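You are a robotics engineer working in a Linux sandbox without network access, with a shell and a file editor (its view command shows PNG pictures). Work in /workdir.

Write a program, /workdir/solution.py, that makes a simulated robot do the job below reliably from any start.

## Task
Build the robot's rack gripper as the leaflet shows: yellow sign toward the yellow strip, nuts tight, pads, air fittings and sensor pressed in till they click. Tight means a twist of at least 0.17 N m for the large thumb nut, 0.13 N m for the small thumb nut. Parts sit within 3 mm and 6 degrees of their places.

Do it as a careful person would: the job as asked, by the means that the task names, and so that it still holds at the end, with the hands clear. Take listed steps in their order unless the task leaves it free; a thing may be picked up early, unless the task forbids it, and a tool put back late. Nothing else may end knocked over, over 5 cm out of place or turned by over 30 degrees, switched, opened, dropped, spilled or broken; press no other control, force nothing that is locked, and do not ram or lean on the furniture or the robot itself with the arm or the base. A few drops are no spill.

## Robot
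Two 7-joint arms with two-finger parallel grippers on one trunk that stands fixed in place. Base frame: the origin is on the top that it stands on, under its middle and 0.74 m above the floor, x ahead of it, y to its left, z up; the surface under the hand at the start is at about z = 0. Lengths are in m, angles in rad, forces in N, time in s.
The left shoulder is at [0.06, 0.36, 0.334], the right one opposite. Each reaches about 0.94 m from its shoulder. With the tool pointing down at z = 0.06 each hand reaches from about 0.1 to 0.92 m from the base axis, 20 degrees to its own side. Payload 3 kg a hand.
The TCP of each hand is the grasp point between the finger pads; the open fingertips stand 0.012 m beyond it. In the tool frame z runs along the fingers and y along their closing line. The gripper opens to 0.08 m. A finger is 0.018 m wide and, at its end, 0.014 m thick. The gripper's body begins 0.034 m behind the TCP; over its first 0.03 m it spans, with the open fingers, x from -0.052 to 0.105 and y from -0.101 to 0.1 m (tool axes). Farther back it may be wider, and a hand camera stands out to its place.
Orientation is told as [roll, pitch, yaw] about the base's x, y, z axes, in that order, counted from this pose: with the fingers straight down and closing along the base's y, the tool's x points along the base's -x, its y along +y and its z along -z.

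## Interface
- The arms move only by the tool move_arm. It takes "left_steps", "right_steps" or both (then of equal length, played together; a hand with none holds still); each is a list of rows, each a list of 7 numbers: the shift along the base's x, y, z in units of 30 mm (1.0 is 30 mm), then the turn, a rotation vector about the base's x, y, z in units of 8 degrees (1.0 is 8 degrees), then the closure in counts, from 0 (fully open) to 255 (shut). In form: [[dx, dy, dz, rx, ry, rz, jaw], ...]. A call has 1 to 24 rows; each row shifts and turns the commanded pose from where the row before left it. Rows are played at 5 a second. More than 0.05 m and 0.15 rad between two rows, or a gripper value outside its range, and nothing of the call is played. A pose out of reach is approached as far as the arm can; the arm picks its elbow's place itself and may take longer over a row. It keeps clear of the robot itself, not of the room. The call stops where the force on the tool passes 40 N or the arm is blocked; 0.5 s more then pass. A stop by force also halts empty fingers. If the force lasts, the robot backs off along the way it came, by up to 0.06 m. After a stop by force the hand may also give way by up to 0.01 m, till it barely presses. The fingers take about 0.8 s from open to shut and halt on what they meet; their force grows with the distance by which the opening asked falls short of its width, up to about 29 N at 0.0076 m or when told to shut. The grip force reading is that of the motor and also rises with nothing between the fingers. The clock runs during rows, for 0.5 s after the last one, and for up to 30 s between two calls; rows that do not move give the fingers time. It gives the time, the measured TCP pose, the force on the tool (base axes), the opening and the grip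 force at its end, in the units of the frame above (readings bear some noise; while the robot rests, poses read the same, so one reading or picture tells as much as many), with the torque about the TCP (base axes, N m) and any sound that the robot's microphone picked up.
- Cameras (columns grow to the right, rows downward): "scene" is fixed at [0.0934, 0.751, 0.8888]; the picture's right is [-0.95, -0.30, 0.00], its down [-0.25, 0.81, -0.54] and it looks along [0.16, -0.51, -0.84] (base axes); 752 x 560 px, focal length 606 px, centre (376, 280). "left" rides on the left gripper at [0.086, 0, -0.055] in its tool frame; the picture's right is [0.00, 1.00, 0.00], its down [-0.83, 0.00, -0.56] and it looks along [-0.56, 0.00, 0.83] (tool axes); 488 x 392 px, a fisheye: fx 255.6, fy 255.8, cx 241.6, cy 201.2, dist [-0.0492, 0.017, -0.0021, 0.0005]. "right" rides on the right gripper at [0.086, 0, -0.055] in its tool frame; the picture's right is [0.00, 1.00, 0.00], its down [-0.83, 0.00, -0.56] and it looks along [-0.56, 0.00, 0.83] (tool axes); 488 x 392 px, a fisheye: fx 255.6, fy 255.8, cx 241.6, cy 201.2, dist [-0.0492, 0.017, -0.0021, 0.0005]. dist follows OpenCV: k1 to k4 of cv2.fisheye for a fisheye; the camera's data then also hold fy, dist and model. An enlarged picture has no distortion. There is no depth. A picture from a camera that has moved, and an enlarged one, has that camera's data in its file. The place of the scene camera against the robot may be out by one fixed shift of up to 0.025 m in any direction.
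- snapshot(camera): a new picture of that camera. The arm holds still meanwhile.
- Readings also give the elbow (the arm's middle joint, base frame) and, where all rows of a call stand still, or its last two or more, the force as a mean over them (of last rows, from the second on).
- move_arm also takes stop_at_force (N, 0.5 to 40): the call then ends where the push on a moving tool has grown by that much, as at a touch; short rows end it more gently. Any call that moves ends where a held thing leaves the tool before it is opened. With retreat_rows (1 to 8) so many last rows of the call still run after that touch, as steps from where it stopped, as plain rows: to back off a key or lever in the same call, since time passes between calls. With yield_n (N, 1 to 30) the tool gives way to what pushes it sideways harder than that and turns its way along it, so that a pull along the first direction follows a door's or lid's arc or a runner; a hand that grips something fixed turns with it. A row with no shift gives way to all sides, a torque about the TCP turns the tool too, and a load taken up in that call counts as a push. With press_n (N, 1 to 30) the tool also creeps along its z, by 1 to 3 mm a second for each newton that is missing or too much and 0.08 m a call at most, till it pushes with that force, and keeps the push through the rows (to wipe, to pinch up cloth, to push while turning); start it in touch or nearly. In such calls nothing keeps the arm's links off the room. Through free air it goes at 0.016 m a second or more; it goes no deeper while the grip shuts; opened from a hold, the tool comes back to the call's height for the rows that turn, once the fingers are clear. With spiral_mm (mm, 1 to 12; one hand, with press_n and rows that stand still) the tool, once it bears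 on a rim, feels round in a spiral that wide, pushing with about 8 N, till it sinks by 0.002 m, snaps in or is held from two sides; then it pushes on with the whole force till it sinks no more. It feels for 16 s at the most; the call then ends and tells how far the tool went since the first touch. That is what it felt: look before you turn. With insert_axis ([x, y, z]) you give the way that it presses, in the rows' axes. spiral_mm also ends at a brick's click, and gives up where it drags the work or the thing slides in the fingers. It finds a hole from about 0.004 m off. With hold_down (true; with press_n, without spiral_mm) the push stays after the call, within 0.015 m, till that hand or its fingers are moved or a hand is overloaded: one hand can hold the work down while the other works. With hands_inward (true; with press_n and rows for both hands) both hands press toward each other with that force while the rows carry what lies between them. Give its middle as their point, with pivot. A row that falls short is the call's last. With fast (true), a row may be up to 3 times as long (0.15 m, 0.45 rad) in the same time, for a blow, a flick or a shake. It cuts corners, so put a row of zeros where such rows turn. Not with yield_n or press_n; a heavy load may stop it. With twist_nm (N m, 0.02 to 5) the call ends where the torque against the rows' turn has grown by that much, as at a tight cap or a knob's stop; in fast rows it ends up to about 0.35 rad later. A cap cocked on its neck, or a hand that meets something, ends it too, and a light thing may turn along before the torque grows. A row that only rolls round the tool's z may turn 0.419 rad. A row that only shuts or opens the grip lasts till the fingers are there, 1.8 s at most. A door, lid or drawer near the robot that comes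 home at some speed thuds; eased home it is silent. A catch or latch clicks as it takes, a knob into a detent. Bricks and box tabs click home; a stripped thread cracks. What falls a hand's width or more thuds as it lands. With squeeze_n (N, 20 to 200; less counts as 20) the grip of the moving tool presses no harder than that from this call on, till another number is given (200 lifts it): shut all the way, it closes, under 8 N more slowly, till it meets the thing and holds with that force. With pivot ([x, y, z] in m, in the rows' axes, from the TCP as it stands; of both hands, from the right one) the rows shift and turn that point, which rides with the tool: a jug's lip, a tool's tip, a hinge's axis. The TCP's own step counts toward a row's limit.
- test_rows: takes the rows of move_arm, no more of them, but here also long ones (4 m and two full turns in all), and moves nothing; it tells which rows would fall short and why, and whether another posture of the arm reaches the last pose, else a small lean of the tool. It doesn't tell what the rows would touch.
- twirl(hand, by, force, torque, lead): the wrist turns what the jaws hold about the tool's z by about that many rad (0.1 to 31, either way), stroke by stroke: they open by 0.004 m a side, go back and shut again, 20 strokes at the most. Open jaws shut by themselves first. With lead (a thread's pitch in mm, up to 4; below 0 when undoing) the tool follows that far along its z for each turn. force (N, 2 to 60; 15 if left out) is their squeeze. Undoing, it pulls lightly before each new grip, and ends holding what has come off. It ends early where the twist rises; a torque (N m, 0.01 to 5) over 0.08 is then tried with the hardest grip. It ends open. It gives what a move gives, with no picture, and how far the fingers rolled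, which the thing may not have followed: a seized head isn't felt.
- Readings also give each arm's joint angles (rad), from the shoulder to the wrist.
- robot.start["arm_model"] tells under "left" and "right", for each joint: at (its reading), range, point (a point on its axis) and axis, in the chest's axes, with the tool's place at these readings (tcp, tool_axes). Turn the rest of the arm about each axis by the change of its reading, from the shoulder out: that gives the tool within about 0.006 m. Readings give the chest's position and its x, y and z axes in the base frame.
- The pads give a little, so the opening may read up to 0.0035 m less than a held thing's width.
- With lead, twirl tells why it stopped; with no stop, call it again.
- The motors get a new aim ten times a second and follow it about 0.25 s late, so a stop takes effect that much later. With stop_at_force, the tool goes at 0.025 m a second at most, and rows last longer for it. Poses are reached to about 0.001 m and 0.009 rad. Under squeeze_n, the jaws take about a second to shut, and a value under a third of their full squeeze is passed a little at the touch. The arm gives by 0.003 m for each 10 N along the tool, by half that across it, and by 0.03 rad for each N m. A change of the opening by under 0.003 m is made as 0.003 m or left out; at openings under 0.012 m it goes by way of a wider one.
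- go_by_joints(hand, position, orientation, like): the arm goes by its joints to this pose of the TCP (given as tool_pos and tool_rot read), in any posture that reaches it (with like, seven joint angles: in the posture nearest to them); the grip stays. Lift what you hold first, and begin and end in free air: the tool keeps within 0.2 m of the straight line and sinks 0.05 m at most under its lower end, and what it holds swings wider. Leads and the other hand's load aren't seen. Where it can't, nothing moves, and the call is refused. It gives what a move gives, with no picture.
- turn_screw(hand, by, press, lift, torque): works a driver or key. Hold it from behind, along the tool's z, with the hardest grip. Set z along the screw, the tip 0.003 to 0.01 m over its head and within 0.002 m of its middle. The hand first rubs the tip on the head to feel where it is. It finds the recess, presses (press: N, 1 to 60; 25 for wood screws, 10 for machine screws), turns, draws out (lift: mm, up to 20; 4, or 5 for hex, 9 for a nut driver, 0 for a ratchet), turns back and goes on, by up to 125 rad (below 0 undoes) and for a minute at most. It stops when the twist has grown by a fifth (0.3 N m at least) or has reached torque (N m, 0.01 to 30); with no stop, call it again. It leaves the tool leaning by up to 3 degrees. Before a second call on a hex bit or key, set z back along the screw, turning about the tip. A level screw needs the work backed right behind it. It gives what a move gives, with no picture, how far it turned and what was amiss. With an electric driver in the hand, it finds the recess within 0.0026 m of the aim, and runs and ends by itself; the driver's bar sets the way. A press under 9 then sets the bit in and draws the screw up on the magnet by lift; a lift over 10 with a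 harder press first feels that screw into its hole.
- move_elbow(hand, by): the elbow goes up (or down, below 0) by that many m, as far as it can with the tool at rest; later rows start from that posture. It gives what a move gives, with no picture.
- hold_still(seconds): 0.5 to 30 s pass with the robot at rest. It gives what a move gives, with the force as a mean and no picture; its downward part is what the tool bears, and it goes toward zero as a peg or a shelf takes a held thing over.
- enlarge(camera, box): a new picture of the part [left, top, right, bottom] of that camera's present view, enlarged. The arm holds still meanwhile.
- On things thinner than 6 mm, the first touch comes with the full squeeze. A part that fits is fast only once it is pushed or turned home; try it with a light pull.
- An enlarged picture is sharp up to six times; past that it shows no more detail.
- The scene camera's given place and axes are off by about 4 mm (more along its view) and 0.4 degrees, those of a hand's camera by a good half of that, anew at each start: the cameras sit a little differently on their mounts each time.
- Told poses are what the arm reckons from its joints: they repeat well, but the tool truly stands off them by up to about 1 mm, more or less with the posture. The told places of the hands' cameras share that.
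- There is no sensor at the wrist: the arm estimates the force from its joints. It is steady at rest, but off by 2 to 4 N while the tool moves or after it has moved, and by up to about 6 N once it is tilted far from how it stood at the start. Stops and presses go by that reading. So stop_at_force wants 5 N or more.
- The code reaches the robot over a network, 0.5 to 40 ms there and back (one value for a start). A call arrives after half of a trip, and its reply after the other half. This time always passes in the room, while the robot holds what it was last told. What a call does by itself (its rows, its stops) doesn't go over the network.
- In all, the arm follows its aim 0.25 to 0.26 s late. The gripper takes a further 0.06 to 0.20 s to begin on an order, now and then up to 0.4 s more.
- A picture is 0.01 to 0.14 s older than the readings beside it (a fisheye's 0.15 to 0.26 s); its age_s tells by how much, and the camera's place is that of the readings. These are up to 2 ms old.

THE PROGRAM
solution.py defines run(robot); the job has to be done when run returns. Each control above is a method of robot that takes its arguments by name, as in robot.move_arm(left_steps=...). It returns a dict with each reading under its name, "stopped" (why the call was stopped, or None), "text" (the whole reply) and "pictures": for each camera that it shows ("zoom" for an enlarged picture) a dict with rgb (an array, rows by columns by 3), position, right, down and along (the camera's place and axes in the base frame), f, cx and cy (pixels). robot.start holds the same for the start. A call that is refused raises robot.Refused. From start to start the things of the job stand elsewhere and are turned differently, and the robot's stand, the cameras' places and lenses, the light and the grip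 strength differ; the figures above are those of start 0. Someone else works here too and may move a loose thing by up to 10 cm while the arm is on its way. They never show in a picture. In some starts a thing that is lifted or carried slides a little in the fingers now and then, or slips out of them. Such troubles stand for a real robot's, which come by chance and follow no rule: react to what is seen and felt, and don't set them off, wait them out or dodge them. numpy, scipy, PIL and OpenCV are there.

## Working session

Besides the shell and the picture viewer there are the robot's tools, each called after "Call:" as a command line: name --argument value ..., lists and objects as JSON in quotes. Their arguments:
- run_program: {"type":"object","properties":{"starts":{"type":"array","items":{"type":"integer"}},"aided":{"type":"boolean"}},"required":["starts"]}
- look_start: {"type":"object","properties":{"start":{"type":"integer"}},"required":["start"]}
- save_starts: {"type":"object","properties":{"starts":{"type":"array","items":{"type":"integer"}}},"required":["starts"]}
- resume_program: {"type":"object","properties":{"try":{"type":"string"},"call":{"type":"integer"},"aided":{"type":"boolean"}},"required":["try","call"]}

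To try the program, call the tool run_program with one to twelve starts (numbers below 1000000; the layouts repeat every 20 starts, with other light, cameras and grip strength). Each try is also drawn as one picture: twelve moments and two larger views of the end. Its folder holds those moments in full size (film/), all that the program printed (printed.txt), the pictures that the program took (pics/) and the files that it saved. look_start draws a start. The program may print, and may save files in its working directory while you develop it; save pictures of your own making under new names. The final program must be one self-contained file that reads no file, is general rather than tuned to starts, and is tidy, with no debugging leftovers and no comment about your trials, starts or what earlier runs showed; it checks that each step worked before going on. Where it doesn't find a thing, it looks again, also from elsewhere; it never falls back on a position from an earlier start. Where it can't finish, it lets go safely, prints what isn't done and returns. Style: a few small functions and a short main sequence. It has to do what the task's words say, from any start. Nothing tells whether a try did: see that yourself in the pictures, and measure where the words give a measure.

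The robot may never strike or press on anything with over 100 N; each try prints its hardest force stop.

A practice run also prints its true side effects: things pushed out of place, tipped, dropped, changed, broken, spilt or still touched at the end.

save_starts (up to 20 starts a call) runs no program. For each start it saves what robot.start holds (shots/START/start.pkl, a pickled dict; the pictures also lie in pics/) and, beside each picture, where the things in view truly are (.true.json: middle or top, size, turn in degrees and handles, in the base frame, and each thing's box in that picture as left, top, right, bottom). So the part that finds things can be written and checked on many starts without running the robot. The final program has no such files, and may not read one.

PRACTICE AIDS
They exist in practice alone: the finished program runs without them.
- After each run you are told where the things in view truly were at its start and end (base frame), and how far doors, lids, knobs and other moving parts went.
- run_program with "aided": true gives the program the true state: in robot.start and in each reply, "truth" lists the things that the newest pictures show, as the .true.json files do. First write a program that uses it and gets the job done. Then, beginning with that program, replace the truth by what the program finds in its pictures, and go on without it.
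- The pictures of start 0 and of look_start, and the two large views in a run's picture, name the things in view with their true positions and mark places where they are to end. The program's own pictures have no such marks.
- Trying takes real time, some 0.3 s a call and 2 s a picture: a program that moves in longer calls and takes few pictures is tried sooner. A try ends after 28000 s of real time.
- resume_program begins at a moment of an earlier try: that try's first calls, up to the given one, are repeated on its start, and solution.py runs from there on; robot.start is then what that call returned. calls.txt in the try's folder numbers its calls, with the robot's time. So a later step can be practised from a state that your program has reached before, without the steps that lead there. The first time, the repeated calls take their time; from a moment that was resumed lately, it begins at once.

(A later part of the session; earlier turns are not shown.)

```bash
cd /workdir; wc -l src/*.py; cat dev/build.sh; cat src/l_job.py
```

```text
  103 src/a_base.py
  131 src/b_shape.py
  161 src/c_parts.py
   85 src/d_kin.py
  222 src/e_vision.py
  205 src/f_arm.py
   67 src/g_room.py
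  124 src/h_bench.py
  211 src/i_find.py
  171 src/j_plan.py
  169 src/k_skills.py
  216 src/l_job.py
 1865 total
#!/bin/sh
# build.sh [extra files...] : src/*.py (or $SRC) + extras -> solution.py
cd /workdir
cat ${SRC:-src/*.py} "$@" > solution.py && python3 -m py_compile solution.py && wc -l solution.py


# ---------------------------------------------------------------- fitting the parts

PECKS = np.vstack([0 * X, circle(1.5, 0, sides=6)[[3, 0, 2, 5, 4, 1]] * MM, 0 * X])
NUT_SINKS = np.arange(-2, 8, 1.5) * MM
THREAD, STROKE_STEP = 6 * 2 * np.pi, 5 * DEG


def slide_on(arm, goal):
    """Lowers the held part into or over its seat as far as it goes by itself. If it is stopped short, tries it again
    at places close by, and at last feels for the way."""
    start = arm.tool
    for aside in PECKS @ turn(Z * heading(start[:, 0])).T:
        arm.settle(shifted(start, aside), tolerance=0.5 * MM, tries=2)
        if lower(arm, shifted(goal, aside)) < 2.2 * MM:
            return True
    arm.stay(3, press_n=8, spiral_mm=4, insert_axis=[0, 0, -1])
    aside = (arm.tool - goal)[:3, 3] * (1, 1, 0)
    return norm(aside) < 4 * MM and lower(arm, shifted(goal, aside)) < 2.2 * MM


def press_home(arm, home):
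    """Pushes straight down, harder and harder, till there is a click; without one, tries the part by a light pull."""
    for force in (28, 35):
        if arm.clicks == 0:
            arm.move(shifted(arm.tool, -16 * MM * Z), step=MM, stop_at_force=force - max(0.0, arm.read("force")[2]))
    if arm.clicks == 0:
        arm.move(shifted(arm.tool, 12 * MM * Z), step=MM, stop_at_force=10 + max(0.0, arm.read("force")[2]))
    return arm.clicks > 0 or (arm.tool - home)[2, 3] < 2 * MM and arm.read("force")[2] < -3


def put_on(bench, arm, base, place):
    """Sets the held part on its seat, and presses it in if it is a push fit."""
    kind, arm.clicks = arm.held.kind, 0
    rise, proud = WAYS[kind.shape]
    for _ in range(3):
        home = line_up(bench, arm, base, place, rise)
        if slide_on(arm, shifted(home, Z * proud)) and (kind.shape not in PUSH_FITS or press_home(arm, home)) or arm.clicks:
            return let_go(bench, arm)
        arm.move(shifted(arm.tool, Z * (home[2, 3] + rise + 6 * MM - arm.tool[2, 3])), step=6 * MM)
    arm.shun(home)
    raise Trouble(f"the {kind.name} doesn't go onto its seat")


def stroke_arc(bench, nut, top, width):
    """The arm, and its poses over the widest clockwise stroke round a nut for which there is room."""
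    relief, options = bench.relief(nut), []
    for arm, height in product(bench.arms, (1, 2.5, 4)):
        yaws = arm.middle_yaw(nut.middle) + np.arange(28, -29, -1) * STROKE_STEP
        poses = [pose((*nut.at[:2, 3], top + height * MM), lean(yaw)) for yaw in yaws]
        costs = np.array([arm.strain(at) if relief.admits(at, width + 5 * MM) else np.inf for at in poses])
        costs += height / 20 + 0.2 * (arm is not bench.busy)
        options += [(costs[first:last].max() + 12 / (last - first), arm, poses[first:last])
                    for last in range(len(yaws) + 1) for first in range(max(0, last - 31), last - 4)]
    return min(options, key=lambda option: option[0])


def stroke(arm, nut, poses, width):
    """Grips a nut at the start of an arc and turns it to the end; gives the twist that the fingers then let go of."""
    start, end = (heading(at[:, 0]) for at in (poses[0], poses[-1]))
    arm.play(arm.roll(wrap(start - heading(arm.tool[:, 0]))))
    shut_on(arm, nut, width)
    arm.play(arm.roll(wrap(end - start)))
    twist = arm.read("wrist_torque")[2]
    arm.grip(width + 5 * MM)
    return twist - arm.read("wrist_torque")[2]


def reach_for_nut(bench, nut, top, width):
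    """Sets an open hand round a nut; gives the arm and the poses of its stroke."""
    for _ in range(8):
        cost, arm, poses = stroke_arc(bench, nut, top, width)
        if cost < np.inf and bench.reaches(arm, poses[0], poses[-1]):
            arm.grip(width + 5 * MM)
            bench.travel(arm, hover(bench, arm, poses[0], 20 * MM), then=poses[::3])
            check_place(bench, arm, nut, (MM, MM, 4 * MM, 0.03, 0.03, 0.01), 2 * MM, NUT_SINKS)
            come_down(arm, shifted(poses[0], (nut.at - poses[0])[:3, 3] * (1, 1, 0)), nut)
            return arm, poses
    raise Trouble(f"there is no room to turn the {nut.kind.name}")


def tighten(bench, nut, seat):
    """Turns a nut down till several strokes have ended with ample twist and it is at its seat. The fingers slip round
    a tight nut, with a twist that depends on where they stop among its corners: so the last strokes differ in length."""
    width, height = np.ptp(nut.shape.corners, axis=0)[1:]
    arm, poses = reach_for_nut(bench, nut, seat[2, 3] + height, width)
    strokes, firm = round(THREAD / (STROKE_STEP * (len(poses) - 1))), 0
    for _ in range(strokes):
        stroke(arm, nut, poses, width)
    for cut in np.resize(np.arange(min(9, len(poses) - 2)), 2 * strokes):
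        firm += stroke(arm, nut, poses[:len(poses) - cut], width) > TIGHT[nut.shape] + 0.03
        if firm == 4:
            check_place(bench, arm, nut, (0.3 * MM, 0.3 * MM, 4 * MM, 0.003, 0.003, 0.01), 2 * MM, NUT_SINKS)
            if (nut.at - seat)[2, 3] < 2.5 * MM:
                return lift(bench, arm)
            firm = 0
    raise Trouble(f"the {nut.kind.name} doesn't get tight")


def fetch(bench, kind, seat):
    """Gets a part of this kind into a hand, by a grip that can bring it to the seat."""
    for regrips in range(6):
        move = next_move(bench, kind, seat, regrips < 3)
        take(bench, move)
        if norm((move.goal - seat)[:3, 3]) < MM:
            return move
        set_down(bench, move)
    raise Trouble(f"the {kind.name} can't be brought into a handy stance")


def is_seated(part, seat):
    """Whether a part lies on its seat; a nut may still stand high on its stud."""
    proud = np.clip((part.at - seat)[2, 3], 0, WAYS[part.shape][1] + MM) * (part.shape in NUTS)
    return apart(part.kind, part.at, shifted(seat, Z * proud)) < 2.5 * MM


def mount(bench, kind, base, place):
    """Takes a part to its place on a base; gives the part once a click or a picture shows that it is there."""
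    move = fetch(bench, kind, base.at @ place)
    arm, part = move.arm, move.thing
    put_on(bench, arm, base, place @ kind.twins[norm((base.at @ place @ kind.twins - move.goal)[:, :3, 0]).argmin()])
    part.at = shifted(base.at @ place, Z * WAYS[kind.shape][1] * (kind.shape in NUTS))
    if kind.shape not in PUSH_FITS:
        check_place(bench, arm, part, (MM, MM, 3 * MM if kind.small else 0.5 * MM, 0.01, 0.01, 0.03))
        if not is_seated(part, base.at @ place):
            raise Missing(part)
    return part


def free_hands(bench):
    """Lays down what the hands hold and lifts them clear; gives the things that were in them."""
    things = [arm.held for arm in bench.arms if arm.held]
    for arm in bench.arms:
        if arm.held and arm.gap > 2 * MM:
            put_back(bench, arm)
        arm.release()
        lift(bench, arm, 0)
        arm.grip(OPEN / 2)
    return things


def recover(bench, trouble):
    """Frees the hands, and finds again whatever has gone astray."""
    strays = free_hands(bench) + ([trouble.thing] if isinstance(trouble, Missing) else [])
    for thing in strays:
        if thing is not bench.plate:
            bench.forget([thing])
            inspect(bench, thing.middle, thing.kind)
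    if bench.plate in strays or bench.lacks() or isinstance(trouble, Blocked):
        survey(bench, np.append(np.random.default_rng().uniform(-0.03, 0.03, 2), 0))


def persist(bench, step, *arguments):
    """Does a step, and after each mishap sets things right and tries it again."""
    mishap = None
    for _ in range(8):
        try:
            if mishap:
                recover(bench, mishap)
            return step(bench, *arguments)
        except Trouble as trouble:
            print(f"Mishap: {trouble}.")
            mishap = trouble
    raise mishap


def fasten(bench, kind, base, place):
    """Makes a part of this kind a part of the work."""
    seated = [part for part in bench.loose(kind) if kind.shape not in PUSH_FITS and is_seated(part, base.at @ place)]
    part = seated[0] if seated else mount(bench, kind, base, place)
    if kind.shape in NUTS:
        tighten(bench, part, base.at @ place)
    seat = base.at @ place
    part.at = seat if len(kind.twins) == ROUND else levelled(part.at, seat[2, 3])
    bench.add_to_work(part)
    return part


def build(bench):
    """The leaflet's steps. A part's place on its base is given in mm."""
    def install(name, base, x, y, z, yaw=0.0):
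        return persist(bench, fasten, KINDS[name], base, flat(x * MM, y * MM, z * MM, yaw))

    for name, colour in (("red air fitting", "red"), ("green air fitting", "green"), ("rack sensor", "orange")):
        install(name, bench.plate, *SOCKETS[colour], 25.5)
    install("adapter plate", bench.plate, 0, 0, 24.3)
    body = install("gripper body", bench.plate, 0, 0, 32.3)
    for side in SIDES:
        install("large thumb nut", bench.plate, 58 * side, 0, 38.3)
    fingers = [install("gripper finger", body, 0, 35 * side, 40, (1 - side) * 90 * DEG) for side in SIDES]
    for side in SIDES:
        install("small thumb nut", body, 0, 20 * side, 48)
    for finger in fingers:
        install("finger pad", finger, 0, 20, 30)


def withdraw(bench):
    free_hands(bench)
    for arm in bench.arms:
        bench.park(arm)


def run(robot):
    bench = Bench(robot)
    try:
        persist(bench, survey)
        build(bench)
        print("The rack gripper is built.")
    except Trouble as trouble:
        left = [kind.name for kind in KINDS.values() if kind.clamps and len(bench.fitted(kind)) < kind.count]
        print(f"The rack gripper isn't finished, as {trouble}. Still to be fitted: {', '.join(left)}.")
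    try:
        withdraw(bench)
    except Trouble as trouble:
        print(f"The hands aren't parked, as {trouble}.")
```

```bash
cd /workdir; cat src/k_skills.py; cat dev/trace.py
```

```text
# ---------------------------------------------------------------- taking a part and putting it somewhere

SLIPS = [np.zeros(6)] + [side * np.array(slip) for side in SIDES
                         for slip in ((3 * MM, 0, 0, 0, 0, 0), (0, 0, 3 * MM, 0, 0, 0), (0, 0, 0, 0, 0.25, 0))]


def span_for(thing):
    return min(0.2, max(0.07, 3 * thing.shape.radius))


def hover(bench, arm, tool, least=30 * MM, over=0.0):
    """The pose straight over another at which the hand and its load are well clear of everything and of a height."""
    points = carry(tool, arm.outline())
    return shifted(tool, Z * max(least, 10 * MM - min(bench.relief().room(points, 7), points[:, 2].min() - over)))


def lift(bench, arm, least=30 * MM):
    arm.move(hover(bench, arm, arm.tool, least), step=12 * MM)


def measure(bench, view, thing, reach, doubt, start=None):
    """Where a view shows a thing to be, and how well it bears that out."""
    view = view.behind([other for other in bench.things if other is not thing and other.kind.name in KINDS
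                        and not (other.fitted and thing is bench.work)])
    at = fit(thing.shape, thing.at, [view], reach, doubt, start=start)
    return at, share_borne_out(thing.shape, at, view)


def check_place(bench, arm, thing, doubt, reach=3 * MM, sinks=(0,)):
    """Looks whether a thing is where it should be, or lower by one of these depths, and notes its exact pose."""
    view = arm.picture(thing.middle, span_for(thing))
    fits = [measure(bench, view, thing, reach, doubt, shifted(thing.at, -Z * sink)) for sink in sinks]
    at, share = max(fits, key=lambda fit: fit[1])
    if share < 0.42:
        raise Missing(thing)
    thing.at = at
    return view


def check_way_round(view, thing):
    """Looks whether a thing doesn't rather lie the other way round; if so, notes that."""
    poses = thing.at @ thing.kind.doubles
    scores = [evidence(thing.shape, at, view) @ (-0.45, 1) for at in poses]
    if scores[-1] > scores[0] + 9 * MM:
        thing.at = poses[-1]
        raise Trouble(f"the {thing.kind.name} lies the other way round")


def check_hold(bench, arm, view=None):
    """Notes how the held part sits between the fingers; since it was first seen there it may have slid or swung."""
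    thing, first = arm.held, arm.first_hold is None
    view = view or arm.picture(carry(arm.tool @ arm.hold, thing.shape.middle), span_for(thing))
    axes = np.kron(np.eye(2), view.tool[:3, :3])
    latest, thing.at = view.tool @ arm.hold, view.tool @ (arm.hold if first else arm.first_hold)
    spread = axes @ np.diag([MM if first else 0.4 * MM, 0.5 * MM, 0.8 * MM, 0.03, 0.1, 0.03]) ** 2 @ axes.T
    spread[2, 2] += (0 if first else 1.5 * MM) ** 2
    fits = [measure(bench, view, thing, 2 * MM, np.linalg.inv(spread), nudged(latest, axes @ slip, view.tool[:3, 3]))
            for slip in SLIPS]
    thing.at, share = fits[np.argmax([share + 0.05 * (number == 0) for number, (_, share) in enumerate(fits)])]
    if share < 0.45:
        raise Trouble(f"the {thing.kind.name} doesn't sit in the hand as it should")
    arm.hold = inverse(view.tool) @ thing.at
    arm.first_hold = arm.hold if first else arm.first_hold


def check_work(bench, view, reach):
    """Notes where the work now stands, as the arm that took this view reckons places."""
    at, share = measure(bench, view, bench.work, reach, (reach / 2, reach / 2, reach / 4, 0.001, 0.001, 3 * reach))
    if share < 0.4:
        raise Missing(bench.plate)
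    bench.place_work(at)


def lower(arm, goal, step=1.5 * MM):
    """Goes gently down to a pose or till something bears the load; gives the height that is left."""
    for _ in range(2):
        if (arm.tool - goal)[2, 3] > 1.2 * MM:
            arm.move(shifted(goal, -2 * MM * Z), step=step, stop_at_force=9)
    return (arm.tool - goal)[2, 3]


def come_down(arm, tool, thing):
    """Lowers the open hand round a thing."""
    for step in (4 * MM, 2 * MM):
        stopped = arm.move(tool, step=step, stop_at_force=12)["stopped"]
        if (arm.tool - tool)[2, 3] < (2 if stopped else 4) * MM:
            return arm.settle(tool, tolerance=0.7 * MM, tries=2)
    arm.shun(tool)
    raise Missing(thing, "can't be reached as it lies")


def shut_on(arm, thing, width):
    opening = arm.gap
    arm.grip(0)
    if not -4 * MM < arm.gap - width < 2 * MM:
        arm.grip(opening)
        raise Missing(thing)


def take(bench, move):
    arm, thing = move.arm, move.thing
    bench.use(arm)
    arm.grip(move.opening)
    bench.travel(arm, hover(bench, arm, thing.at @ move.grip, over=thing.top), SAFE_HEIGHT, [thing.at @ move.grip])
    rise, reach = (0.7 * MM, 3 * MM) if thing.kind.small else (2 * MM, 6 * MM)
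    check_way_round(check_place(bench, arm, thing, (2 * MM, 2 * MM, rise, 0.03, 0.03, 0.05), reach), thing)
    come_down(arm, thing.at @ move.grip, thing)
    shut_on(arm, thing, move.width)
    seen = inverse(arm.tool) @ thing.at
    arm.held, arm.origin = thing, arm.tool
    arm.hold, arm.first_hold = shifted(seen, -Y * (seen @ move.grip)[1, 3]), None
    lift(bench, arm)
    check_hold(bench, arm)


def let_go(bench, arm):
    """Opens the hand as far as there is room, and lifts it off."""
    opening = tightness(bench.relief(), arm.tool, arm.gap + MM)[1]
    arm.release()
    arm.grip(opening or max(arm.gap + 7 * MM, 13 * MM))
    lift(bench, arm)


def set_down(bench, move):
    arm, tool = move.arm, move.goal @ inverse(move.arm.hold)
    bench.travel(arm, hover(bench, arm, tool, 25 * MM), then=[tool])
    check_hold(bench, arm)
    tool = move.goal @ inverse(arm.hold)
    arm.move(shifted(tool, 8 * MM * Z), step=12 * MM)
    lower(arm, tool)
    let_go(bench, arm)
    move.thing.at = toppled(move.thing.kind, move.goal)


def put_back(bench, arm):
    """Lays what the hand holds where it was taken from."""
    lift(bench, arm)
    bench.travel(arm, hover(bench, arm, arm.origin), then=[arm.origin])
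    arm.move(shifted(arm.origin, 10 * MM * Z), step=4 * MM, stop_at_force=12)
    lower(arm, arm.origin)
    let_go(bench, arm)


def line_up(bench, arm, base, place, rise):
    """Brings the held part just over its place on the base, by eye; gives the tool pose at which it is home."""
    def home():
        return base.at @ place @ inverse(arm.hold)

    thing = arm.held
    above = hover(bench, arm, shifted(home(), Z * rise), 15 * MM, bench.work.top)
    bench.travel(arm, above, then=[home()])
    check_work(bench, arm.picture(bench.plate.middle, 0.24), 6 * MM)
    for clearance in (8 * MM, 2 * MM, 2 * MM):
        before = home()
        if arm.move(shifted(before, Z * (rise + clearance)), step=4 * MM, stop_at_force=15)["stopped"]:
            raise Blocked(f"something is in the way of the {thing.kind.name}")
        view = arm.picture(carry(base.at @ place, Z * (rise + thing.shape.middle[2] / 2)), span_for(thing) + 0.02)
        check_hold(bench, arm, view)
        check_work(bench, view, 2 * MM)
        if base is not bench.plate:
            base.at = levelled(measure(bench, view, base, MM, (0.5 * MM,) * 3 + (0.001, 0.001, 0.01))[0], base.at[2, 3])
        if not bench.relief().admits(shifted(home(), MM * Z), arm.gap, 0):
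            raise Trouble(f"there is no room for the hand as the {thing.kind.name} now sits in it")
        if clearance < 3 * MM and norm(carry(before, arm.hold[:3, 3]) - carry(home(), arm.hold[:3, 3])) < 0.7 * MM:
            break
    arm.settle(shifted(home(), Z * (rise + MM)), arm.hold[:3, 3])
    return home()

import sys, pickle, json, resource, time, os
T0 = time.time()
np.set_printoptions(precision=1, suppress=True, linewidth=220)
TRACE = open("trace.txt", "w", buffering=1)
def tr(*a): print(*a, file=TRACE)
def fmt(T):
    y, t = yaw_and_tilt(T); return f"{T[:3,3]*1000} y{y/DEG:.0f} t{(t[:2]/DEG).round().astype(int)}"
def show(at): return f"{at[:3,3]*1000} rpy {Rotation.from_matrix(at[:3,:3]).as_euler('xyz',degrees=True)}"
def _stack():
    f, names = sys._getframe(2), []
    while f and f.f_code.co_name != "run":
        if f.f_code.co_name not in ("play", "call", "<genexpr>", "<listcomp>", "<lambda>", "_call", "_test"): names.append(f.f_code.co_name)
        f = f.f_back
    return ">".join(names[:4][::-1])
NCALL = [0]
def _wrap():
    call = Arm.call
    def _call(self, control, **kw):
        NCALL[0] += 1
        try: r = call(self, control, **kw)
        except Trouble as e: tr(NCALL[0], _stack(), control, "REFUSED", e, kw); raise
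        opt = {k: v for k, v in kw.items() if not k.endswith("_steps") and k not in ("hand", "camera", "box")}
        n = len(kw.get(self.hand + "_steps", []))
        extra = [l for l in r["text"].split("\n") if not l.startswith(("left_", "right_", "time_s", "chest", "left joints", "right joints", "stops so", "truth", "stopped"))]
        if control == "test_rows":
            if "every row is" not in r["text"]: tr(NCALL[0], _stack(), "TEST", n, r["text"][:230].replace("\n", " "))
            return r
        if control == "enlarge": tr(NCALL[0], _stack(), "PIC"); return r
        tr(NCALL[0], f"{r['time_s']:.0f}s", _stack(), self.hand[0], n or control, opt or "", fmt(self.tool), "F", np.array(self.read("force")), "Tz", self.read("wrist_torque")[2],
           f"gap {self.gap*1000:.1f}", f"q{self.joints}" if "travel" in _stack() else "", " ".join(extra)[:200], ("STOP " + r["stopped"].split(": ", 1)[-1][:70]) if r["stopped"] else "")
        return r
    Arm.call = _call
_wrap()

def _wrap2():
    import time
    g = globals(); pics = [0]; truth = {}
    def true_of(thing, at=None):
        m = carry(thing.at if at is None else at, thing.shape.middle)
        if thing.kind.name == "work": m = carry(thing.at, PLATE.middle)
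        c = [t for t in LAST.get("truth", []) if t["name"] == thing.kind.name.replace("work", "tool plate")]
        if not c: return ""
        t = min(c, key=lambda t: norm(m - t["centre"])); return f"true{(np.array(t['centre']) - m) * 1000} tilt{t.get('tilt')}"
    picture = Arm.picture
    def _picture(self, *a):
        v = picture(self, *a); pics[0] += 1; v.number = pics[0]; LAST["truth"] = self.readings.get("truth", []); return v
    Arm.picture = _picture
    measure_ = g["measure"]; drawn = {}
    def _measure(bench, view, thing, reach, doubt, start=None):
        at, share = measure_(bench, view, thing, reach, doubt, start)
        LAST.setdefault("shares", []).append(round(share, 2)); LAST["view"] = view
        return at, share
    g["measure"] = _measure
    def sketch(bench, view, things):
        im = drawn.setdefault(view.number, np.clip(view.image[:, :, ::-1] * 1.25, 0, 255).astype(np.uint8).copy())
        for t in things:
            for p in view.project(visible_edges(t.shape, t.at, view.behind([o for o in bench.things if o is not t and not (o.fitted and t is bench.work)]))[0])[0]:
                cv2.circle(im, tuple(np.round(p * 16).astype(int)), 10, (255, 0, 255), -1, cv2.LINE_AA, 4)
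        cv2.imwrite(f"v{view.number:03d}.jpg", im)
        for k in list(drawn)[:-3]: del drawn[k]
    def checker(name, which):
        f = g[name]
        def w(*a, **k):
            thing = which(*a); LAST["shares"] = []
            before = thing.at if name != "check_hold" else a[1].tool @ a[1].hold
            try: return f(*a, **k)
            finally:
                if LAST["shares"]:
                    v = LAST["view"]
                    tr(f"   {name} v{v.number} {thing.kind.name} d", (thing.middle - carry(before, thing.shape.middle)) * 1000, turn_between(before, thing.at) / DEG, "z", round(thing.at[2, 3] * 1000, 1), *LAST["shares"], true_of(thing))
                    sketch(a[0], v, [thing])
        g[name] = w
    checker("check_place", lambda b, a, t, *r: t); checker("check_hold", lambda b, a, *v: a.held); checker("check_work", lambda b, v, r: b.work)
    def logged(name, say):
        f = g[name]
        def w(*a, **k):
            t0 = time.process_time(); r = f(*a, **k); tr(f"== {name} cpu {time.process_time() - t0:.1f}", say(r, *a)); return r
        g[name] = w
    logged("next_move", lambda m, b, *a: f"{m.thing.kind.name} {m.arm.hand} cost {m.cost:.2f} w{m.width*1000:.0f}/{m.opening*1000:.0f} pick {fmt(m.thing.at @ m.grip)} place {fmt(m.goal @ m.grip)}")
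    way_ = g["check_way_round"]
    def _way(view, thing):
        tr("   way", [round(1000 * float(evidence(thing.shape, at, view) @ (-0.45, 1))) for at in thing.at @ thing.kind.doubles]); way_(view, thing)
    g["check_way_round"] = _way
    logged("stroke", lambda r, *a: f"twist {r:.2f}")
    logged("recognise", lambda r, *a: " | ".join(f"{t.kind.name} {t.middle*1000} tilt{np.arccos(t.at[2,2])/DEG:.0f} {true_of(t)}" for t in r))
    logged("stroke_arc", lambda r, *a: f"{r[0]:.1f} {r[1].hand} {fmt(r[2][0])} .. {fmt(r[2][-1])}")
    logged("survey", lambda r, b, *a: f"lacks {[k.name for k in b.lacks()]}")
    for name in ("fasten", "recover"):
        def outer(name=name, f=g[name]):
            def w(bench, *a):
                tr(f"#### {name}", a[0].name if name == "fasten" else repr(a[0]), f"rss {resource.getrusage(0).ru_maxrss >> 10} wall {time.time() - T0:.0f}")
                if True:
                    STATES.append(dict(call=NCALL[0], step=name, things=[(t.kind.name, t.at, t.fitted, t.shape.recipe if t.kind.name == "cloth" else None) for t in bench.things], mounts=[x.mount for x in bench.arms], busy=bench.busy and bench.busy.hand))
                    pickle.dump(STATES, open("states.pkl", "wb"))
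                LAST["tries"] = LAST.get("tries", 0) + (name == "recover")
                if LAST["tries"] > 6 or name == "recover" and time.time() - T0 > 4200: raise RuntimeError("dev cap")
                r = f(bench, *a)
                if name == "fasten": LAST["tries"] = 0
                return r
            g[name] = w
        outer()
LAST, STATES = {}, []
_wrap2()
```

```bash
cd /workdir; dev/build.sh dev/trace.py; cat src/a_base.py src/b_shape.py src/c_parts.py
```

```text
1970 solution.py
"""Builds the rack gripper: finds each part with the hand cameras, turns it over if need be, and fits it."""
from collections import namedtuple
from copy import copy
from functools import cached_property, lru_cache
from itertools import product, repeat
from operator import attrgetter

import cv2
import numpy as np
from scipy.spatial import ConvexHull
from scipy.spatial.transform import Rotation

MM = 1e-3
DEG = np.pi / 180
X, Y, Z = np.eye(3)
HANDS = ("left", "right")


class Trouble(Exception):
    """A step did not go as planned; it may be tried again."""


class Blocked(Trouble):
    """The arm met something that it didn't know of."""


class Missing(Trouble):
    def __init__(self, thing, what="isn't where it should be"):
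        super().__init__(f"the {thing.kind.name} {what}")
        self.thing = thing


# ---------------------------------------------------------------- poses

def turn(vector):
    return Rotation.from_rotvec(vector).as_matrix()


def pose(position=(0, 0, 0), rotation=np.eye(3)):
    position, rotation = np.asarray(position, float), np.asarray(rotation, float)
    out = np.zeros(np.broadcast_shapes(position.shape[:-1], rotation.shape[:-2]) + (4, 4))
    out[..., :3, :3], out[..., :3, 3], out[..., 3, 3] = rotation, position, 1
    return out


def flat(x, y, z=0.0, yaw=0.0):
    return pose((x, y, z), turn(Z * yaw))


def inverse(at):
    back = np.swapaxes(at[..., :3, :3], -1, -2)
    return pose(-(back @ at[..., :3, 3:])[..., 0], back)


def carry(at, points):
    return np.asarray(points) @ np.swapaxes(at[..., :3, :3], -1, -2) + (
        at[..., None, :3, 3] if at.ndim > 2 else at[:3, 3])


def shifted(at, shift):
    return pose(at[..., :3, 3] + shift, at[..., :3, :3])


def norm(vectors):
    return np.linalg.norm(vectors, axis=-1)


def unit(vectors):
    return vectors / np.maximum(norm(vectors), 1e-12)[..., None]


def dot(a, b):
    return (a * b).sum(-1)


def turn_between(start, end):
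    return Rotation.from_matrix(end[..., :3, :3] @ np.swapaxes(start[..., :3, :3], -1, -2)).as_rotvec()


def aligning(start, end):
    """The smallest rotation that takes one unit vector to another."""
    axis = np.cross(start, end)
    if norm(axis) < 1e-9:
        axis = np.cross(start, X if abs(start[0]) < 0.9 else Y)
    return turn(unit(axis) * np.arccos(np.clip(start @ end, -1, 1)))


def heading(vector):
    return np.arctan2(vector[..., 1], vector[..., 0])


def levelled(at, z):
    """The upright pose at this height that has the same place and heading."""
    return flat(at[0, 3], at[1, 3], z, heading(at[:, 0]))


def wrap(angle):
    return (angle + np.pi) % (2 * np.pi) - np.pi


def grid(*axes):
    return np.stack(np.meshgrid(*axes, indexing="ij"), -1).reshape(-1, len(axes))


# ---------------------------------------------------------------- shapes (drawn in mm, kept in m)

HUES = {"red": (6, 10), "orange": (23, 9), "brass": (43, 13), "yellow": (48, 13), "green": (122, 28),
        "teal": (168, 20), "blue": (225, 25)}
TINTS = [*HUES, "black"]
SKETCH = 56
SMALL = 40 * MM


def block(xs, ys, zs, bevel=0.0):
    """The corners of a box whose edges are rounded off by the bevel."""
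    inner = grid(*[(low + bevel, high - bevel) for low, high in (xs, ys, zs)])
    if not bevel:
        return inner
    steps = np.array([step for step in grid(*[(0, 0.5, 1)] * 3) if step.max() == 1])
    outward = np.sign(inner - inner.mean(0))
    return (inner[:, None] + bevel * outward[:, None] * unit(steps)).reshape(-1, 3)


def circle(radius, z, at=(0, 0), sides=32):
    angles = np.arange(sides) * 2 * np.pi / sides
    return np.stack([at[0] + radius * np.cos(angles), at[1] + radius * np.sin(angles), np.full(sides, z)], 1)


def lathe(profile, at=(0, 0), sides=32):
    return np.concatenate([circle(radius, z, at, sides) for radius, z in profile])


def oblong(xs, ys, z):
    return grid(xs, ys, [z])[[0, 2, 3, 1]]


def along_lines(starts, ends, spacing):
    """Evenly spread points on some line pieces: the points, their piece and the length that each stands for."""
    lengths = norm(ends - starts)
    counts = np.maximum(1, np.round(lengths / spacing)).astype(int)
    piece = np.repeat(np.arange(len(counts)), counts)
    share = (np.arange(len(piece)) - np.repeat(np.cumsum(counts) - counts, counts) + 0.5) / counts[piece]
    return starts[piece] + share[:, None] * (ends - starts)[piece], piece, (lengths / counts)[piece]


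class Shape:
    """Convex solids of some colour, and outlines drawn on their top (+1) or bottom (-1) faces.
    Edges lower than shade are lost in the thing's own shadow."""

    def __init__(self, solids, outlines=(), spacing=1.0, shade=-np.inf):
        self.solids, self.recipe = [corners * MM for _, corners in solids], (solids, outlines)
        self.planes, lines, skins, tints = [], [], [], []
        for colour, corners in solids:
            hull = ConvexHull(corners * MM)
            self.planes.append(np.unique(hull.equations.round(6), axis=0))
            lines.append(self.hull_lines(hull))
            skins.append(self.hull_skin(hull, 2 * spacing * MM))
            tints += [TINTS.index(colour) if colour in TINTS else -1] * len(skins[-1])
        for side, corners in outlines:
            normals = np.tile(side * Z, (len(corners), 1))
            lines.append(np.stack([corners * MM, np.roll(corners, 1, 0) * MM, normals, normals], 1))
        self.cover = [corners * MM for _, corners in outlines] + [
            solid for solid in self.solids if np.ptp(solid[:, 2]) > 0.03 or np.ptp(solid, axis=0).max() < 0.15]
        lines, skin = np.concatenate(lines), np.concatenate(skins)
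        points, piece, lengths = along_lines(lines[:, 0], lines[:, 1], spacing * MM)
        bare = (self.distance(points) > -0.05 * MM) & (points[:, 2] > shade * MM)
        self.edge, self.length, lines = points[bare], lengths[bare], lines[piece[bare]]
        self.tangent, self.faces = unit(lines[:, 1] - lines[:, 0]), lines[:, 2:]
        cosine = dot(lines[:, 2], lines[:, 3])
        self.drawn = cosine > 1 - 1e-9
        self.sharp = self.drawn | (cosine < np.cos(50 * DEG))
        bare = self.distance(skin[:, :3] + 0.2 * MM * skin[:, 3:]) > 0
        self.skin, self.normal, self.tint = skin[bare, :3], skin[bare, 3:], np.array(tints)[bare]
        self.patch = spacing ** 2 * MM
        corners = np.concatenate(self.solids)
        self.corners = corners[ConvexHull(corners).vertices]
        self.middle = (corners.min(0) + corners.max(0)) / 2
        self.radius = norm(corners - self.middle).max()
        points = np.concatenate([self.edge[self.sharp], self.skin])
        self.cloud = points[np.unique(np.round(points / (2 * spacing * MM)), axis=0, return_index=True)[1]]

    @staticmethod
    def hull_lines(hull):
        face, corner = np.nonzero(hull.neighbors > np.arange(len(hull.neighbors))[:, None])
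        ends = [hull.points[hull.simplices[face, (corner + step) % 3]] for step in (1, 2)]
        lines = np.stack([*ends, hull.equations[face, :3], hull.equations[hull.neighbors[face, corner], :3]], 1)
        return lines[dot(lines[:, 2], lines[:, 3]) < np.cos(DEG)]

    @staticmethod
    def hull_skin(hull, spacing):
        triangles = hull.points[hull.simplices]
        areas = np.cumsum(norm(np.cross(triangles[:, 1] - triangles[:, 0], triangles[:, 2] - triangles[:, 0])))
        count = int(areas[-1] / 2 / spacing ** 2) + 1
        face = np.searchsorted(areas, (np.arange(count) + 0.5) / count * areas[-1])
        weights = np.random.default_rng(0).dirichlet((1, 1, 1), count)
        return np.hstack([(weights[:, :, None] * triangles[face]).sum(1), hull.equations[face, :3]])

    def distance(self, points):
        """About how far the points lie outside the shape (below 0: inside)."""
        return np.min([(points @ planes[:, :3].T + planes[:, 3]).max(-1) for planes in self.planes], axis=0)

    def hides(self, points, eye, margin=-0.1 * MM):
        hidden = np.zeros(len(points), bool)
        for planes in self.planes:
            near = points @ planes[:, :3].T + planes[:, 3] - margin
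            slope = planes[:, :3] @ eye + planes[:, 3] - margin - near
            crossing = -near / np.where(abs(slope) < 1e-12, 1e-12, slope)
            enter = np.where(slope < 0, crossing, 0).max(1, initial=0)
            hidden |= enter < np.where(slope >= 0, crossing, 1).min(1, initial=1)
        return hidden

    def edges_from(self, eye):
        """The numbers of the edge points that an eye at this place of the shape's frame sees; no outline seen edge on."""
        facing = dot(self.faces, unit(eye - self.edge)[:, None]) > 0.3 * self.drawn[:, None]
        shown = np.nonzero(np.where(self.sharp, facing.any(1), facing[:, 0] != facing[:, 1]))[0]
        return shown[~self.hides(self.edge[shown], eye)]

    def tinted_from(self, eye):
        """The numbers of the coloured points that the eye sees."""
        shown = np.nonzero((self.tint >= 0) & (dot(self.normal, unit(eye - self.skin)) > 0.25))[0]
        return shown[~self.hides(self.skin[shown], eye)]

    @lru_cache(maxsize=None)
    def sketch(self, direction):
        """A fair sample of what is seen from a direction: points, tangents, tints (-1 on edges) and their weight."""
        toward = unit(np.array(direction, float) + 1e-3)
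        edges, skin = self.edges_from(self.middle + 0.3 * toward), self.tinted_from(self.middle + 0.3 * toward)
        weights = np.cumsum(np.concatenate([self.length[edges] * norm(np.cross(self.tangent[edges], toward)),
                                            self.patch * self.normal[skin] @ toward]))
        chosen = np.searchsorted(weights, (np.arange(SKETCH) + 0.5) / SKETCH * weights[-1])
        table = np.vstack([np.column_stack([self.edge[edges], self.tangent[edges], np.full(len(edges), -1)]),
                           np.column_stack([self.skin[skin], self.normal[skin], self.tint[skin]])])[chosen]
        return np.column_stack([table, np.full(SKETCH, weights[-1] / SKETCH)])



# ---------------------------------------------------------------- the things of the job

SOCKETS = {"green": (-46, 47), "red": (46, 47), "orange": (46, -47)}
SIDES = (-1, 1)


def stud(radius, low, high, at):
    return "metal", lathe([(radius, low), (radius, high - 0.9), (radius - 0.9, high)], at, 16)


def nut_shape(colour, boss, head, height, bore):
    crown = lathe([(head - 1, 5), (head, 6), (head, height - 1), (head - 1, height)])
    return Shape([(colour, lathe([(boss, 0), (boss, 5)])), (colour, crown)],
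                 [(1, circle(bore, height)), (1, circle(head - 1, height)), (-1, circle(bore, 0))])


def fitting_shape(colour):
    return Shape([("brass", lathe([(2.2, 0), (3, 1.5), (3, 9)], sides=24)), ("metal", lathe([(6.5, 9), (6.5, 17)])),
                  (colour, lathe([(6.2, 17), (6.2, 29)])), (colour, lathe([(6.9, 29), (6.9, 35)]))],
                 [(1, circle(2.2, 35))])


PLATE = Shape(
    [("grey", block((-88, 88), (-94, 88), (0, 8.1), 1.5)), ("metal", lathe([(80, 8.1), (80, 23.3), (79, 24.3)], sides=64))]
    + [(colour, lathe([(8.5, 24.3), (8.5, 34.3)], at)) for colour, at in SOCKETS.items()]
    + [stud(3, 24.3, 51, (58 * side, 0)) for side in SIDES] + [("yellow", block((-75.3, 75.3), (-92.3, -83.2), (7, 8.4)))],
    [(1, oblong((-24, 24), (-73, -59), 24.3))] + [(1, circle(3.3, 34.3, at)) for at in SOCKETS.values()], 2)
ADAPTER = Shape([("blue", block((-72.9, 72.9), (-24.9, 24.9), (0, 7.8)))],
                [(1, circle(3.7, 7.8, (58 * side, 0))) for side in SIDES], 1.5)
BODY = Shape(
    [("grey", block((-22, 22), (-50, 50), (0, 34), 2)), ("metal", block((-69.8, 69.8), (-19.7, 19.7), (0, 5.8)))]
    + [("metal", block((-10.7, 10.7), sorted((11.3 * side, 48.6 * side)), (34, 39.7))) for side in SIDES]
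    + [stud(2.5, 39.7, 59, (0, 20 * side)) for side in SIDES] + [stud(2, 39.7, 46, (0, 35 * side)) for side in SIDES]
    + [("yellow", block((12.5, 19.5), (-43, -13), (33, 34.3)))],
    [(1, circle(3.8, 5.8, (58 * side, 0))) for side in SIDES], 1.5)
FINGER = Shape(
    [("metal", block((-10, 10), (-23, 17), (0, 8))),
     ("metal", np.vstack([block((-10, 10), (17, 23), (0, 43.5)), oblong((-9.7, 9.7), (18.1, 21.9), 47)]))],
    [(side, circle(radius, 4 + 4 * side, (0, y))) for radius, y in ((3.1, -15), (2.5, 0)) for side in SIDES])
LARGE_NUT = nut_shape("black", 7.2, 12.2, 18, 3.25)
SMALL_NUT = nut_shape("brass", 6.5, 9.6, 16, 2.7)
PAD = Shape([("red", block((-13.3, 13.3), (-6.25, 6.25), (0, 19.9)))], [(-1, oblong((-10.4, 10.4), (-3.3, 3.3), 0))])
RED_FITTING, GREEN_FITTING = fitting_shape("red"), fitting_shape("green")
SENSOR = Shape([("metal", lathe([(2.2, 0), (3, 1.5), (3, 9)], sides=24)), ("metal", lathe([(6.05, 9), (6.05, 39)])),
                ("orange", lathe([(6.55, 39), (6.55, 53.5), (6.1, 54.55), (5, 55)]))])
PARTS_BOARD = Shape(
    [("grey", block((-109.6, 109.6), (-114.6, 114.6), (0, 11))), ("grey", block((-85, 85), (80, 104), (11, 24)))],
    [(1, oblong((-100, -20), (-112, -102.6), 11))] + [(1, circle(3.2, 24, (x, 92))) for x in (-60, 0)], 3, 10)
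JAW = Shape([("black", block((-9.5, 9.5), (-0.5, 15), (-6, 12.5))), ("white", block((-11, 11), (6, 22), (-15, -4))),
             ("white", block((-11, 11), (10, 28), (-36, -14)))], spacing=2)
PALM = Shape([("white", block((-21, 21), (-104, 104), (-75, -34)))], spacing=10)
LEAFLET = Shape([("white", np.vstack([oblong((-210, 210), (-94.5, 96), 0), oblong((-210, 210), (-96.5, 96), 4),
                                      oblong((-210, 210), (55, 59), 265)]))], spacing=5)
BODY_BOARD = Shape([("grey", block((-99.6, 99.6), (-114.6, 114.6), (0, 11)))]
                   + [("grey", block((40 * side - 5, 40 * side + 5), (41, 99), (11, 18))) for side in SIDES],
                   [(1, oblong((-90, -9.5), (-112, -102.6), 11))], 3, 10)


def round_clamps(width, low, high):
    return [(turn(Z * angle) @ X, width, (0, 0, low), (0, 0, high)) for angle in np.arange(12) * 15 * DEG]


def upside_down(height):
    return pose(Z * height * MM, turn(X * np.pi))


def grips_of(axis, width, low, high, drawback=0):
    """Tool poses that close along an axis on a patch of the part; each with the width and how poor its hold is."""
    patch = grid(*[np.linspace(a, b, min(9, int(b - a) + 1)) for a, b in zip(low, high)]) * MM
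    middle, first = patch.mean(0), np.cross(axis, Z) if abs(axis[2]) < 0.5 else X
    frame = np.array([first, axis, np.cross(first, axis)]).T
    offsets = np.stack(np.meshgrid([-8, -4, 0, 4, 8], 0, [1, 3.5, 5.5, 7, 8.5, 10, 12, 14, 16, 18]), -1).reshape(-1, 3) * MM
    grips = pose(middle, turn(np.arange(72)[:, None] * 5 * DEG * axis) @ frame)[:, None] @ pose(-offsets)
    grips = grips.reshape(-1, 4, 4)
    local = carry(inverse(grips), patch)
    depth = np.minimum(9 * MM - abs(local[..., 0]), 8.5 * MM - abs(local[..., 2] - 3.5 * MM))
    share = np.clip(depth / (3 * MM) + 0.3, 0, 1).mean(1)
    share, off_middle = share / share.max(), np.tile(norm(offsets - 3.5 * MM * Z), 72)
    grips, flaw = grips[share > 0.25], (drawback + 3 * (1 - share) ** 2 + off_middle / (30 * MM))[share > 0.25]
    return np.concatenate([grips, grips @ flat(0, 0, 0, np.pi)]), np.full(2 * len(grips), width * MM), np.tile(flaw, 2)


class Kind:
    """A sort of thing. twins: how many turns about its z leave it the same; rests: its axes that may point up;
    double: a change of pose after which it looks nearly the same."""

    def __init__(self, name, shape, count=1, twins=1, clamps=(), rests=(), double=None):
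        self.name, self.shape, self.count, self.clamps, self.rests = name, shape, count, clamps, rests
        self.doubles = [np.eye(4)] + ([] if double is None else [double])
        self.small, self.step = shape.radius < SMALL, np.clip(shape.radius / 12.5, 2 * MM, 11 * MM)
        self.floor = not clamps
        self.leans = [side * 20 * DEG * axis for axis in (X, Y)[:len(rests) // 2] for side in SIDES]
        self.plug = 9 * MM if shape in (SENSOR, RED_FITTING, GREEN_FITTING) else 0
        self.bulk = shape.cloud[shape.cloud[:, 2] > self.plug - 0.1 * MM]
        self.twins = pose(rotation=turn(np.arange(twins)[:, None] * 2 * np.pi / twins * Z))

    def resting(self, up, spin=0 * X):
        """The pose with this axis upward and then turned, the middle over the origin and the lowest corner level with it."""
        at = pose(rotation=turn(spin) @ aligning(up, Z))
        return shifted(at, -np.append(carry(at, self.shape.middle)[:2], carry(at, self.bulk)[:, 2].min()))

    @cached_property
    def stances(self):
        """The ways in which it may lie: small things anyhow, large ones upright."""
        ups = [turn(Z * about) @ turn(X * -slope) @ Z for slope in np.arange(13 if self.small else 1) * 15 * DEG
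               for about in np.arange(0, 360 / len(self.twins), 90 / max(round(6 * np.sin(slope)), 0.25)) * DEG]
        yaws = pose(rotation=turn(np.arange(0, 360, 12 if self.small else 5)[:, None] * DEG * Z))
        return np.concatenate([yaws @ self.resting(up) for up in ups])

    @cached_property
    def grips(self):
        """Tool poses in the thing's frame, their widths and flaws; one flaw is that the camera sees it end on."""
        grips, widths, flaws = (np.concatenate(column) for column in zip(*[grips_of(*clamp) for clamp in self.clamps]))
        return grips, widths, flaws + (2.5 if self.plug else 0.8) * (grips[:, 2, 0] > 0.55)


ROUND = 24
FITTING_CLAMPS = round_clamps(12.6, 17, 29) + [(Z, 35, (-2, -2, 17.5), (2, 2, 17.5))]
BODY_CLAMPS = ([(X, 44, (0, y - 9, 16), (0, y + 9, 32), abs(y) / 40) for y in (-36, -18, 0, 18, 36)]
               + [(Y, 37.3, (-9, y, 34.5), (9, y, 39.5), 1) for y in (-30, 30)])
KINDS = {kind.name: kind for kind in (
    Kind("tool plate", PLATE),
    Kind("gripper leaflet", LEAFLET),
    Kind("finger parts board", PARTS_BOARD),
    Kind("gripper body board", BODY_BOARD),
    Kind("adapter plate", ADAPTER, 1, 2, [(Y, 49.8, (-9, 0, 0), (9, 0, 7.8))], [Z]),
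    Kind("gripper body", BODY, 1, 1, BODY_CLAMPS, [Z], flat(0, 0, 0, np.pi)),
    Kind("red air fitting", RED_FITTING, 1, ROUND, FITTING_CLAMPS, [Y]),
    Kind("green air fitting", GREEN_FITTING, 1, ROUND, FITTING_CLAMPS, [Y]),
    Kind("rack sensor", SENSOR, 1, ROUND, round_clamps(13, 39, 53) + round_clamps(12, 20, 36), [Y]),
    Kind("large thumb nut", LARGE_NUT, 2, ROUND, round_clamps(24.4, 7, 17) + [(Z, 18, (-5, -5, 9), (5, 5, 9))], [Z, Y],
         upside_down(23)),
    Kind("small thumb nut", SMALL_NUT, 2, ROUND, round_clamps(19.2, 7, 15) + [(Z, 16, (-5, -5, 8), (5, 5, 8))], [Z, Y],
         upside_down(21)),
    Kind("gripper finger", FINGER, 2, 1, [(Y, 6, (-9, 20, 24), (9, 20, 42)), (X, 20, (0, 17, 22), (0, 23, 42)),
                                          (X, 20, (0, -4, 0), (0, 20, 8)), (Z, 8, (-9, -20, 4), (9, -4, 4))], [Z, X, -X, -Y],
         pose((0, 23 * MM, 23 * MM), turn(unit(Z - Y) * np.pi))),
    Kind("finger pad", PAD, 2, 2, [(X, 26.6, (0, -5, 3), (0, 5, 19)), (Y, 12.5, (-9, 0, 3), (9, 0, 19)),
                                   (Z, 19.9, (-9, -5, 10), (9, 5, 10))], [Z, Y], upside_down(19.9)))}

NUTS, PUSH_FITS = (LARGE_NUT, SMALL_NUT), (RED_FITTING, GREEN_FITTING, SENSOR, PAD)
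TIGHT = {LARGE_NUT: 0.17, SMALL_NUT: 0.13}
# How far over its place a part first meets its seat, and how far over it it stops till it is pressed or turned.
WAYS = {shape: (rise * MM, proud * MM) for shape, rise, proud in (
    (RED_FITTING, 10, 2), (GREEN_FITTING, 10, 2), (SENSOR, 10, 2), (ADAPTER, 28, 0), (BODY, 20, 0), (FINGER, 20, 0),
    (LARGE_NUT, 14, 6.5), (SMALL_NUT, 12, 5.5), (PAD, 18, 4))}


class Thing:
    def __init__(self, kind, at):
        self.kind, self.shape, self.at, self.fitted = kind, kind.shape, at, False

    @property
    def middle(self):
        return carry(self.at, self.shape.middle)

    @property
    def top(self):
        return carry(self.at, self.shape.corners)[:, 2].max()
```

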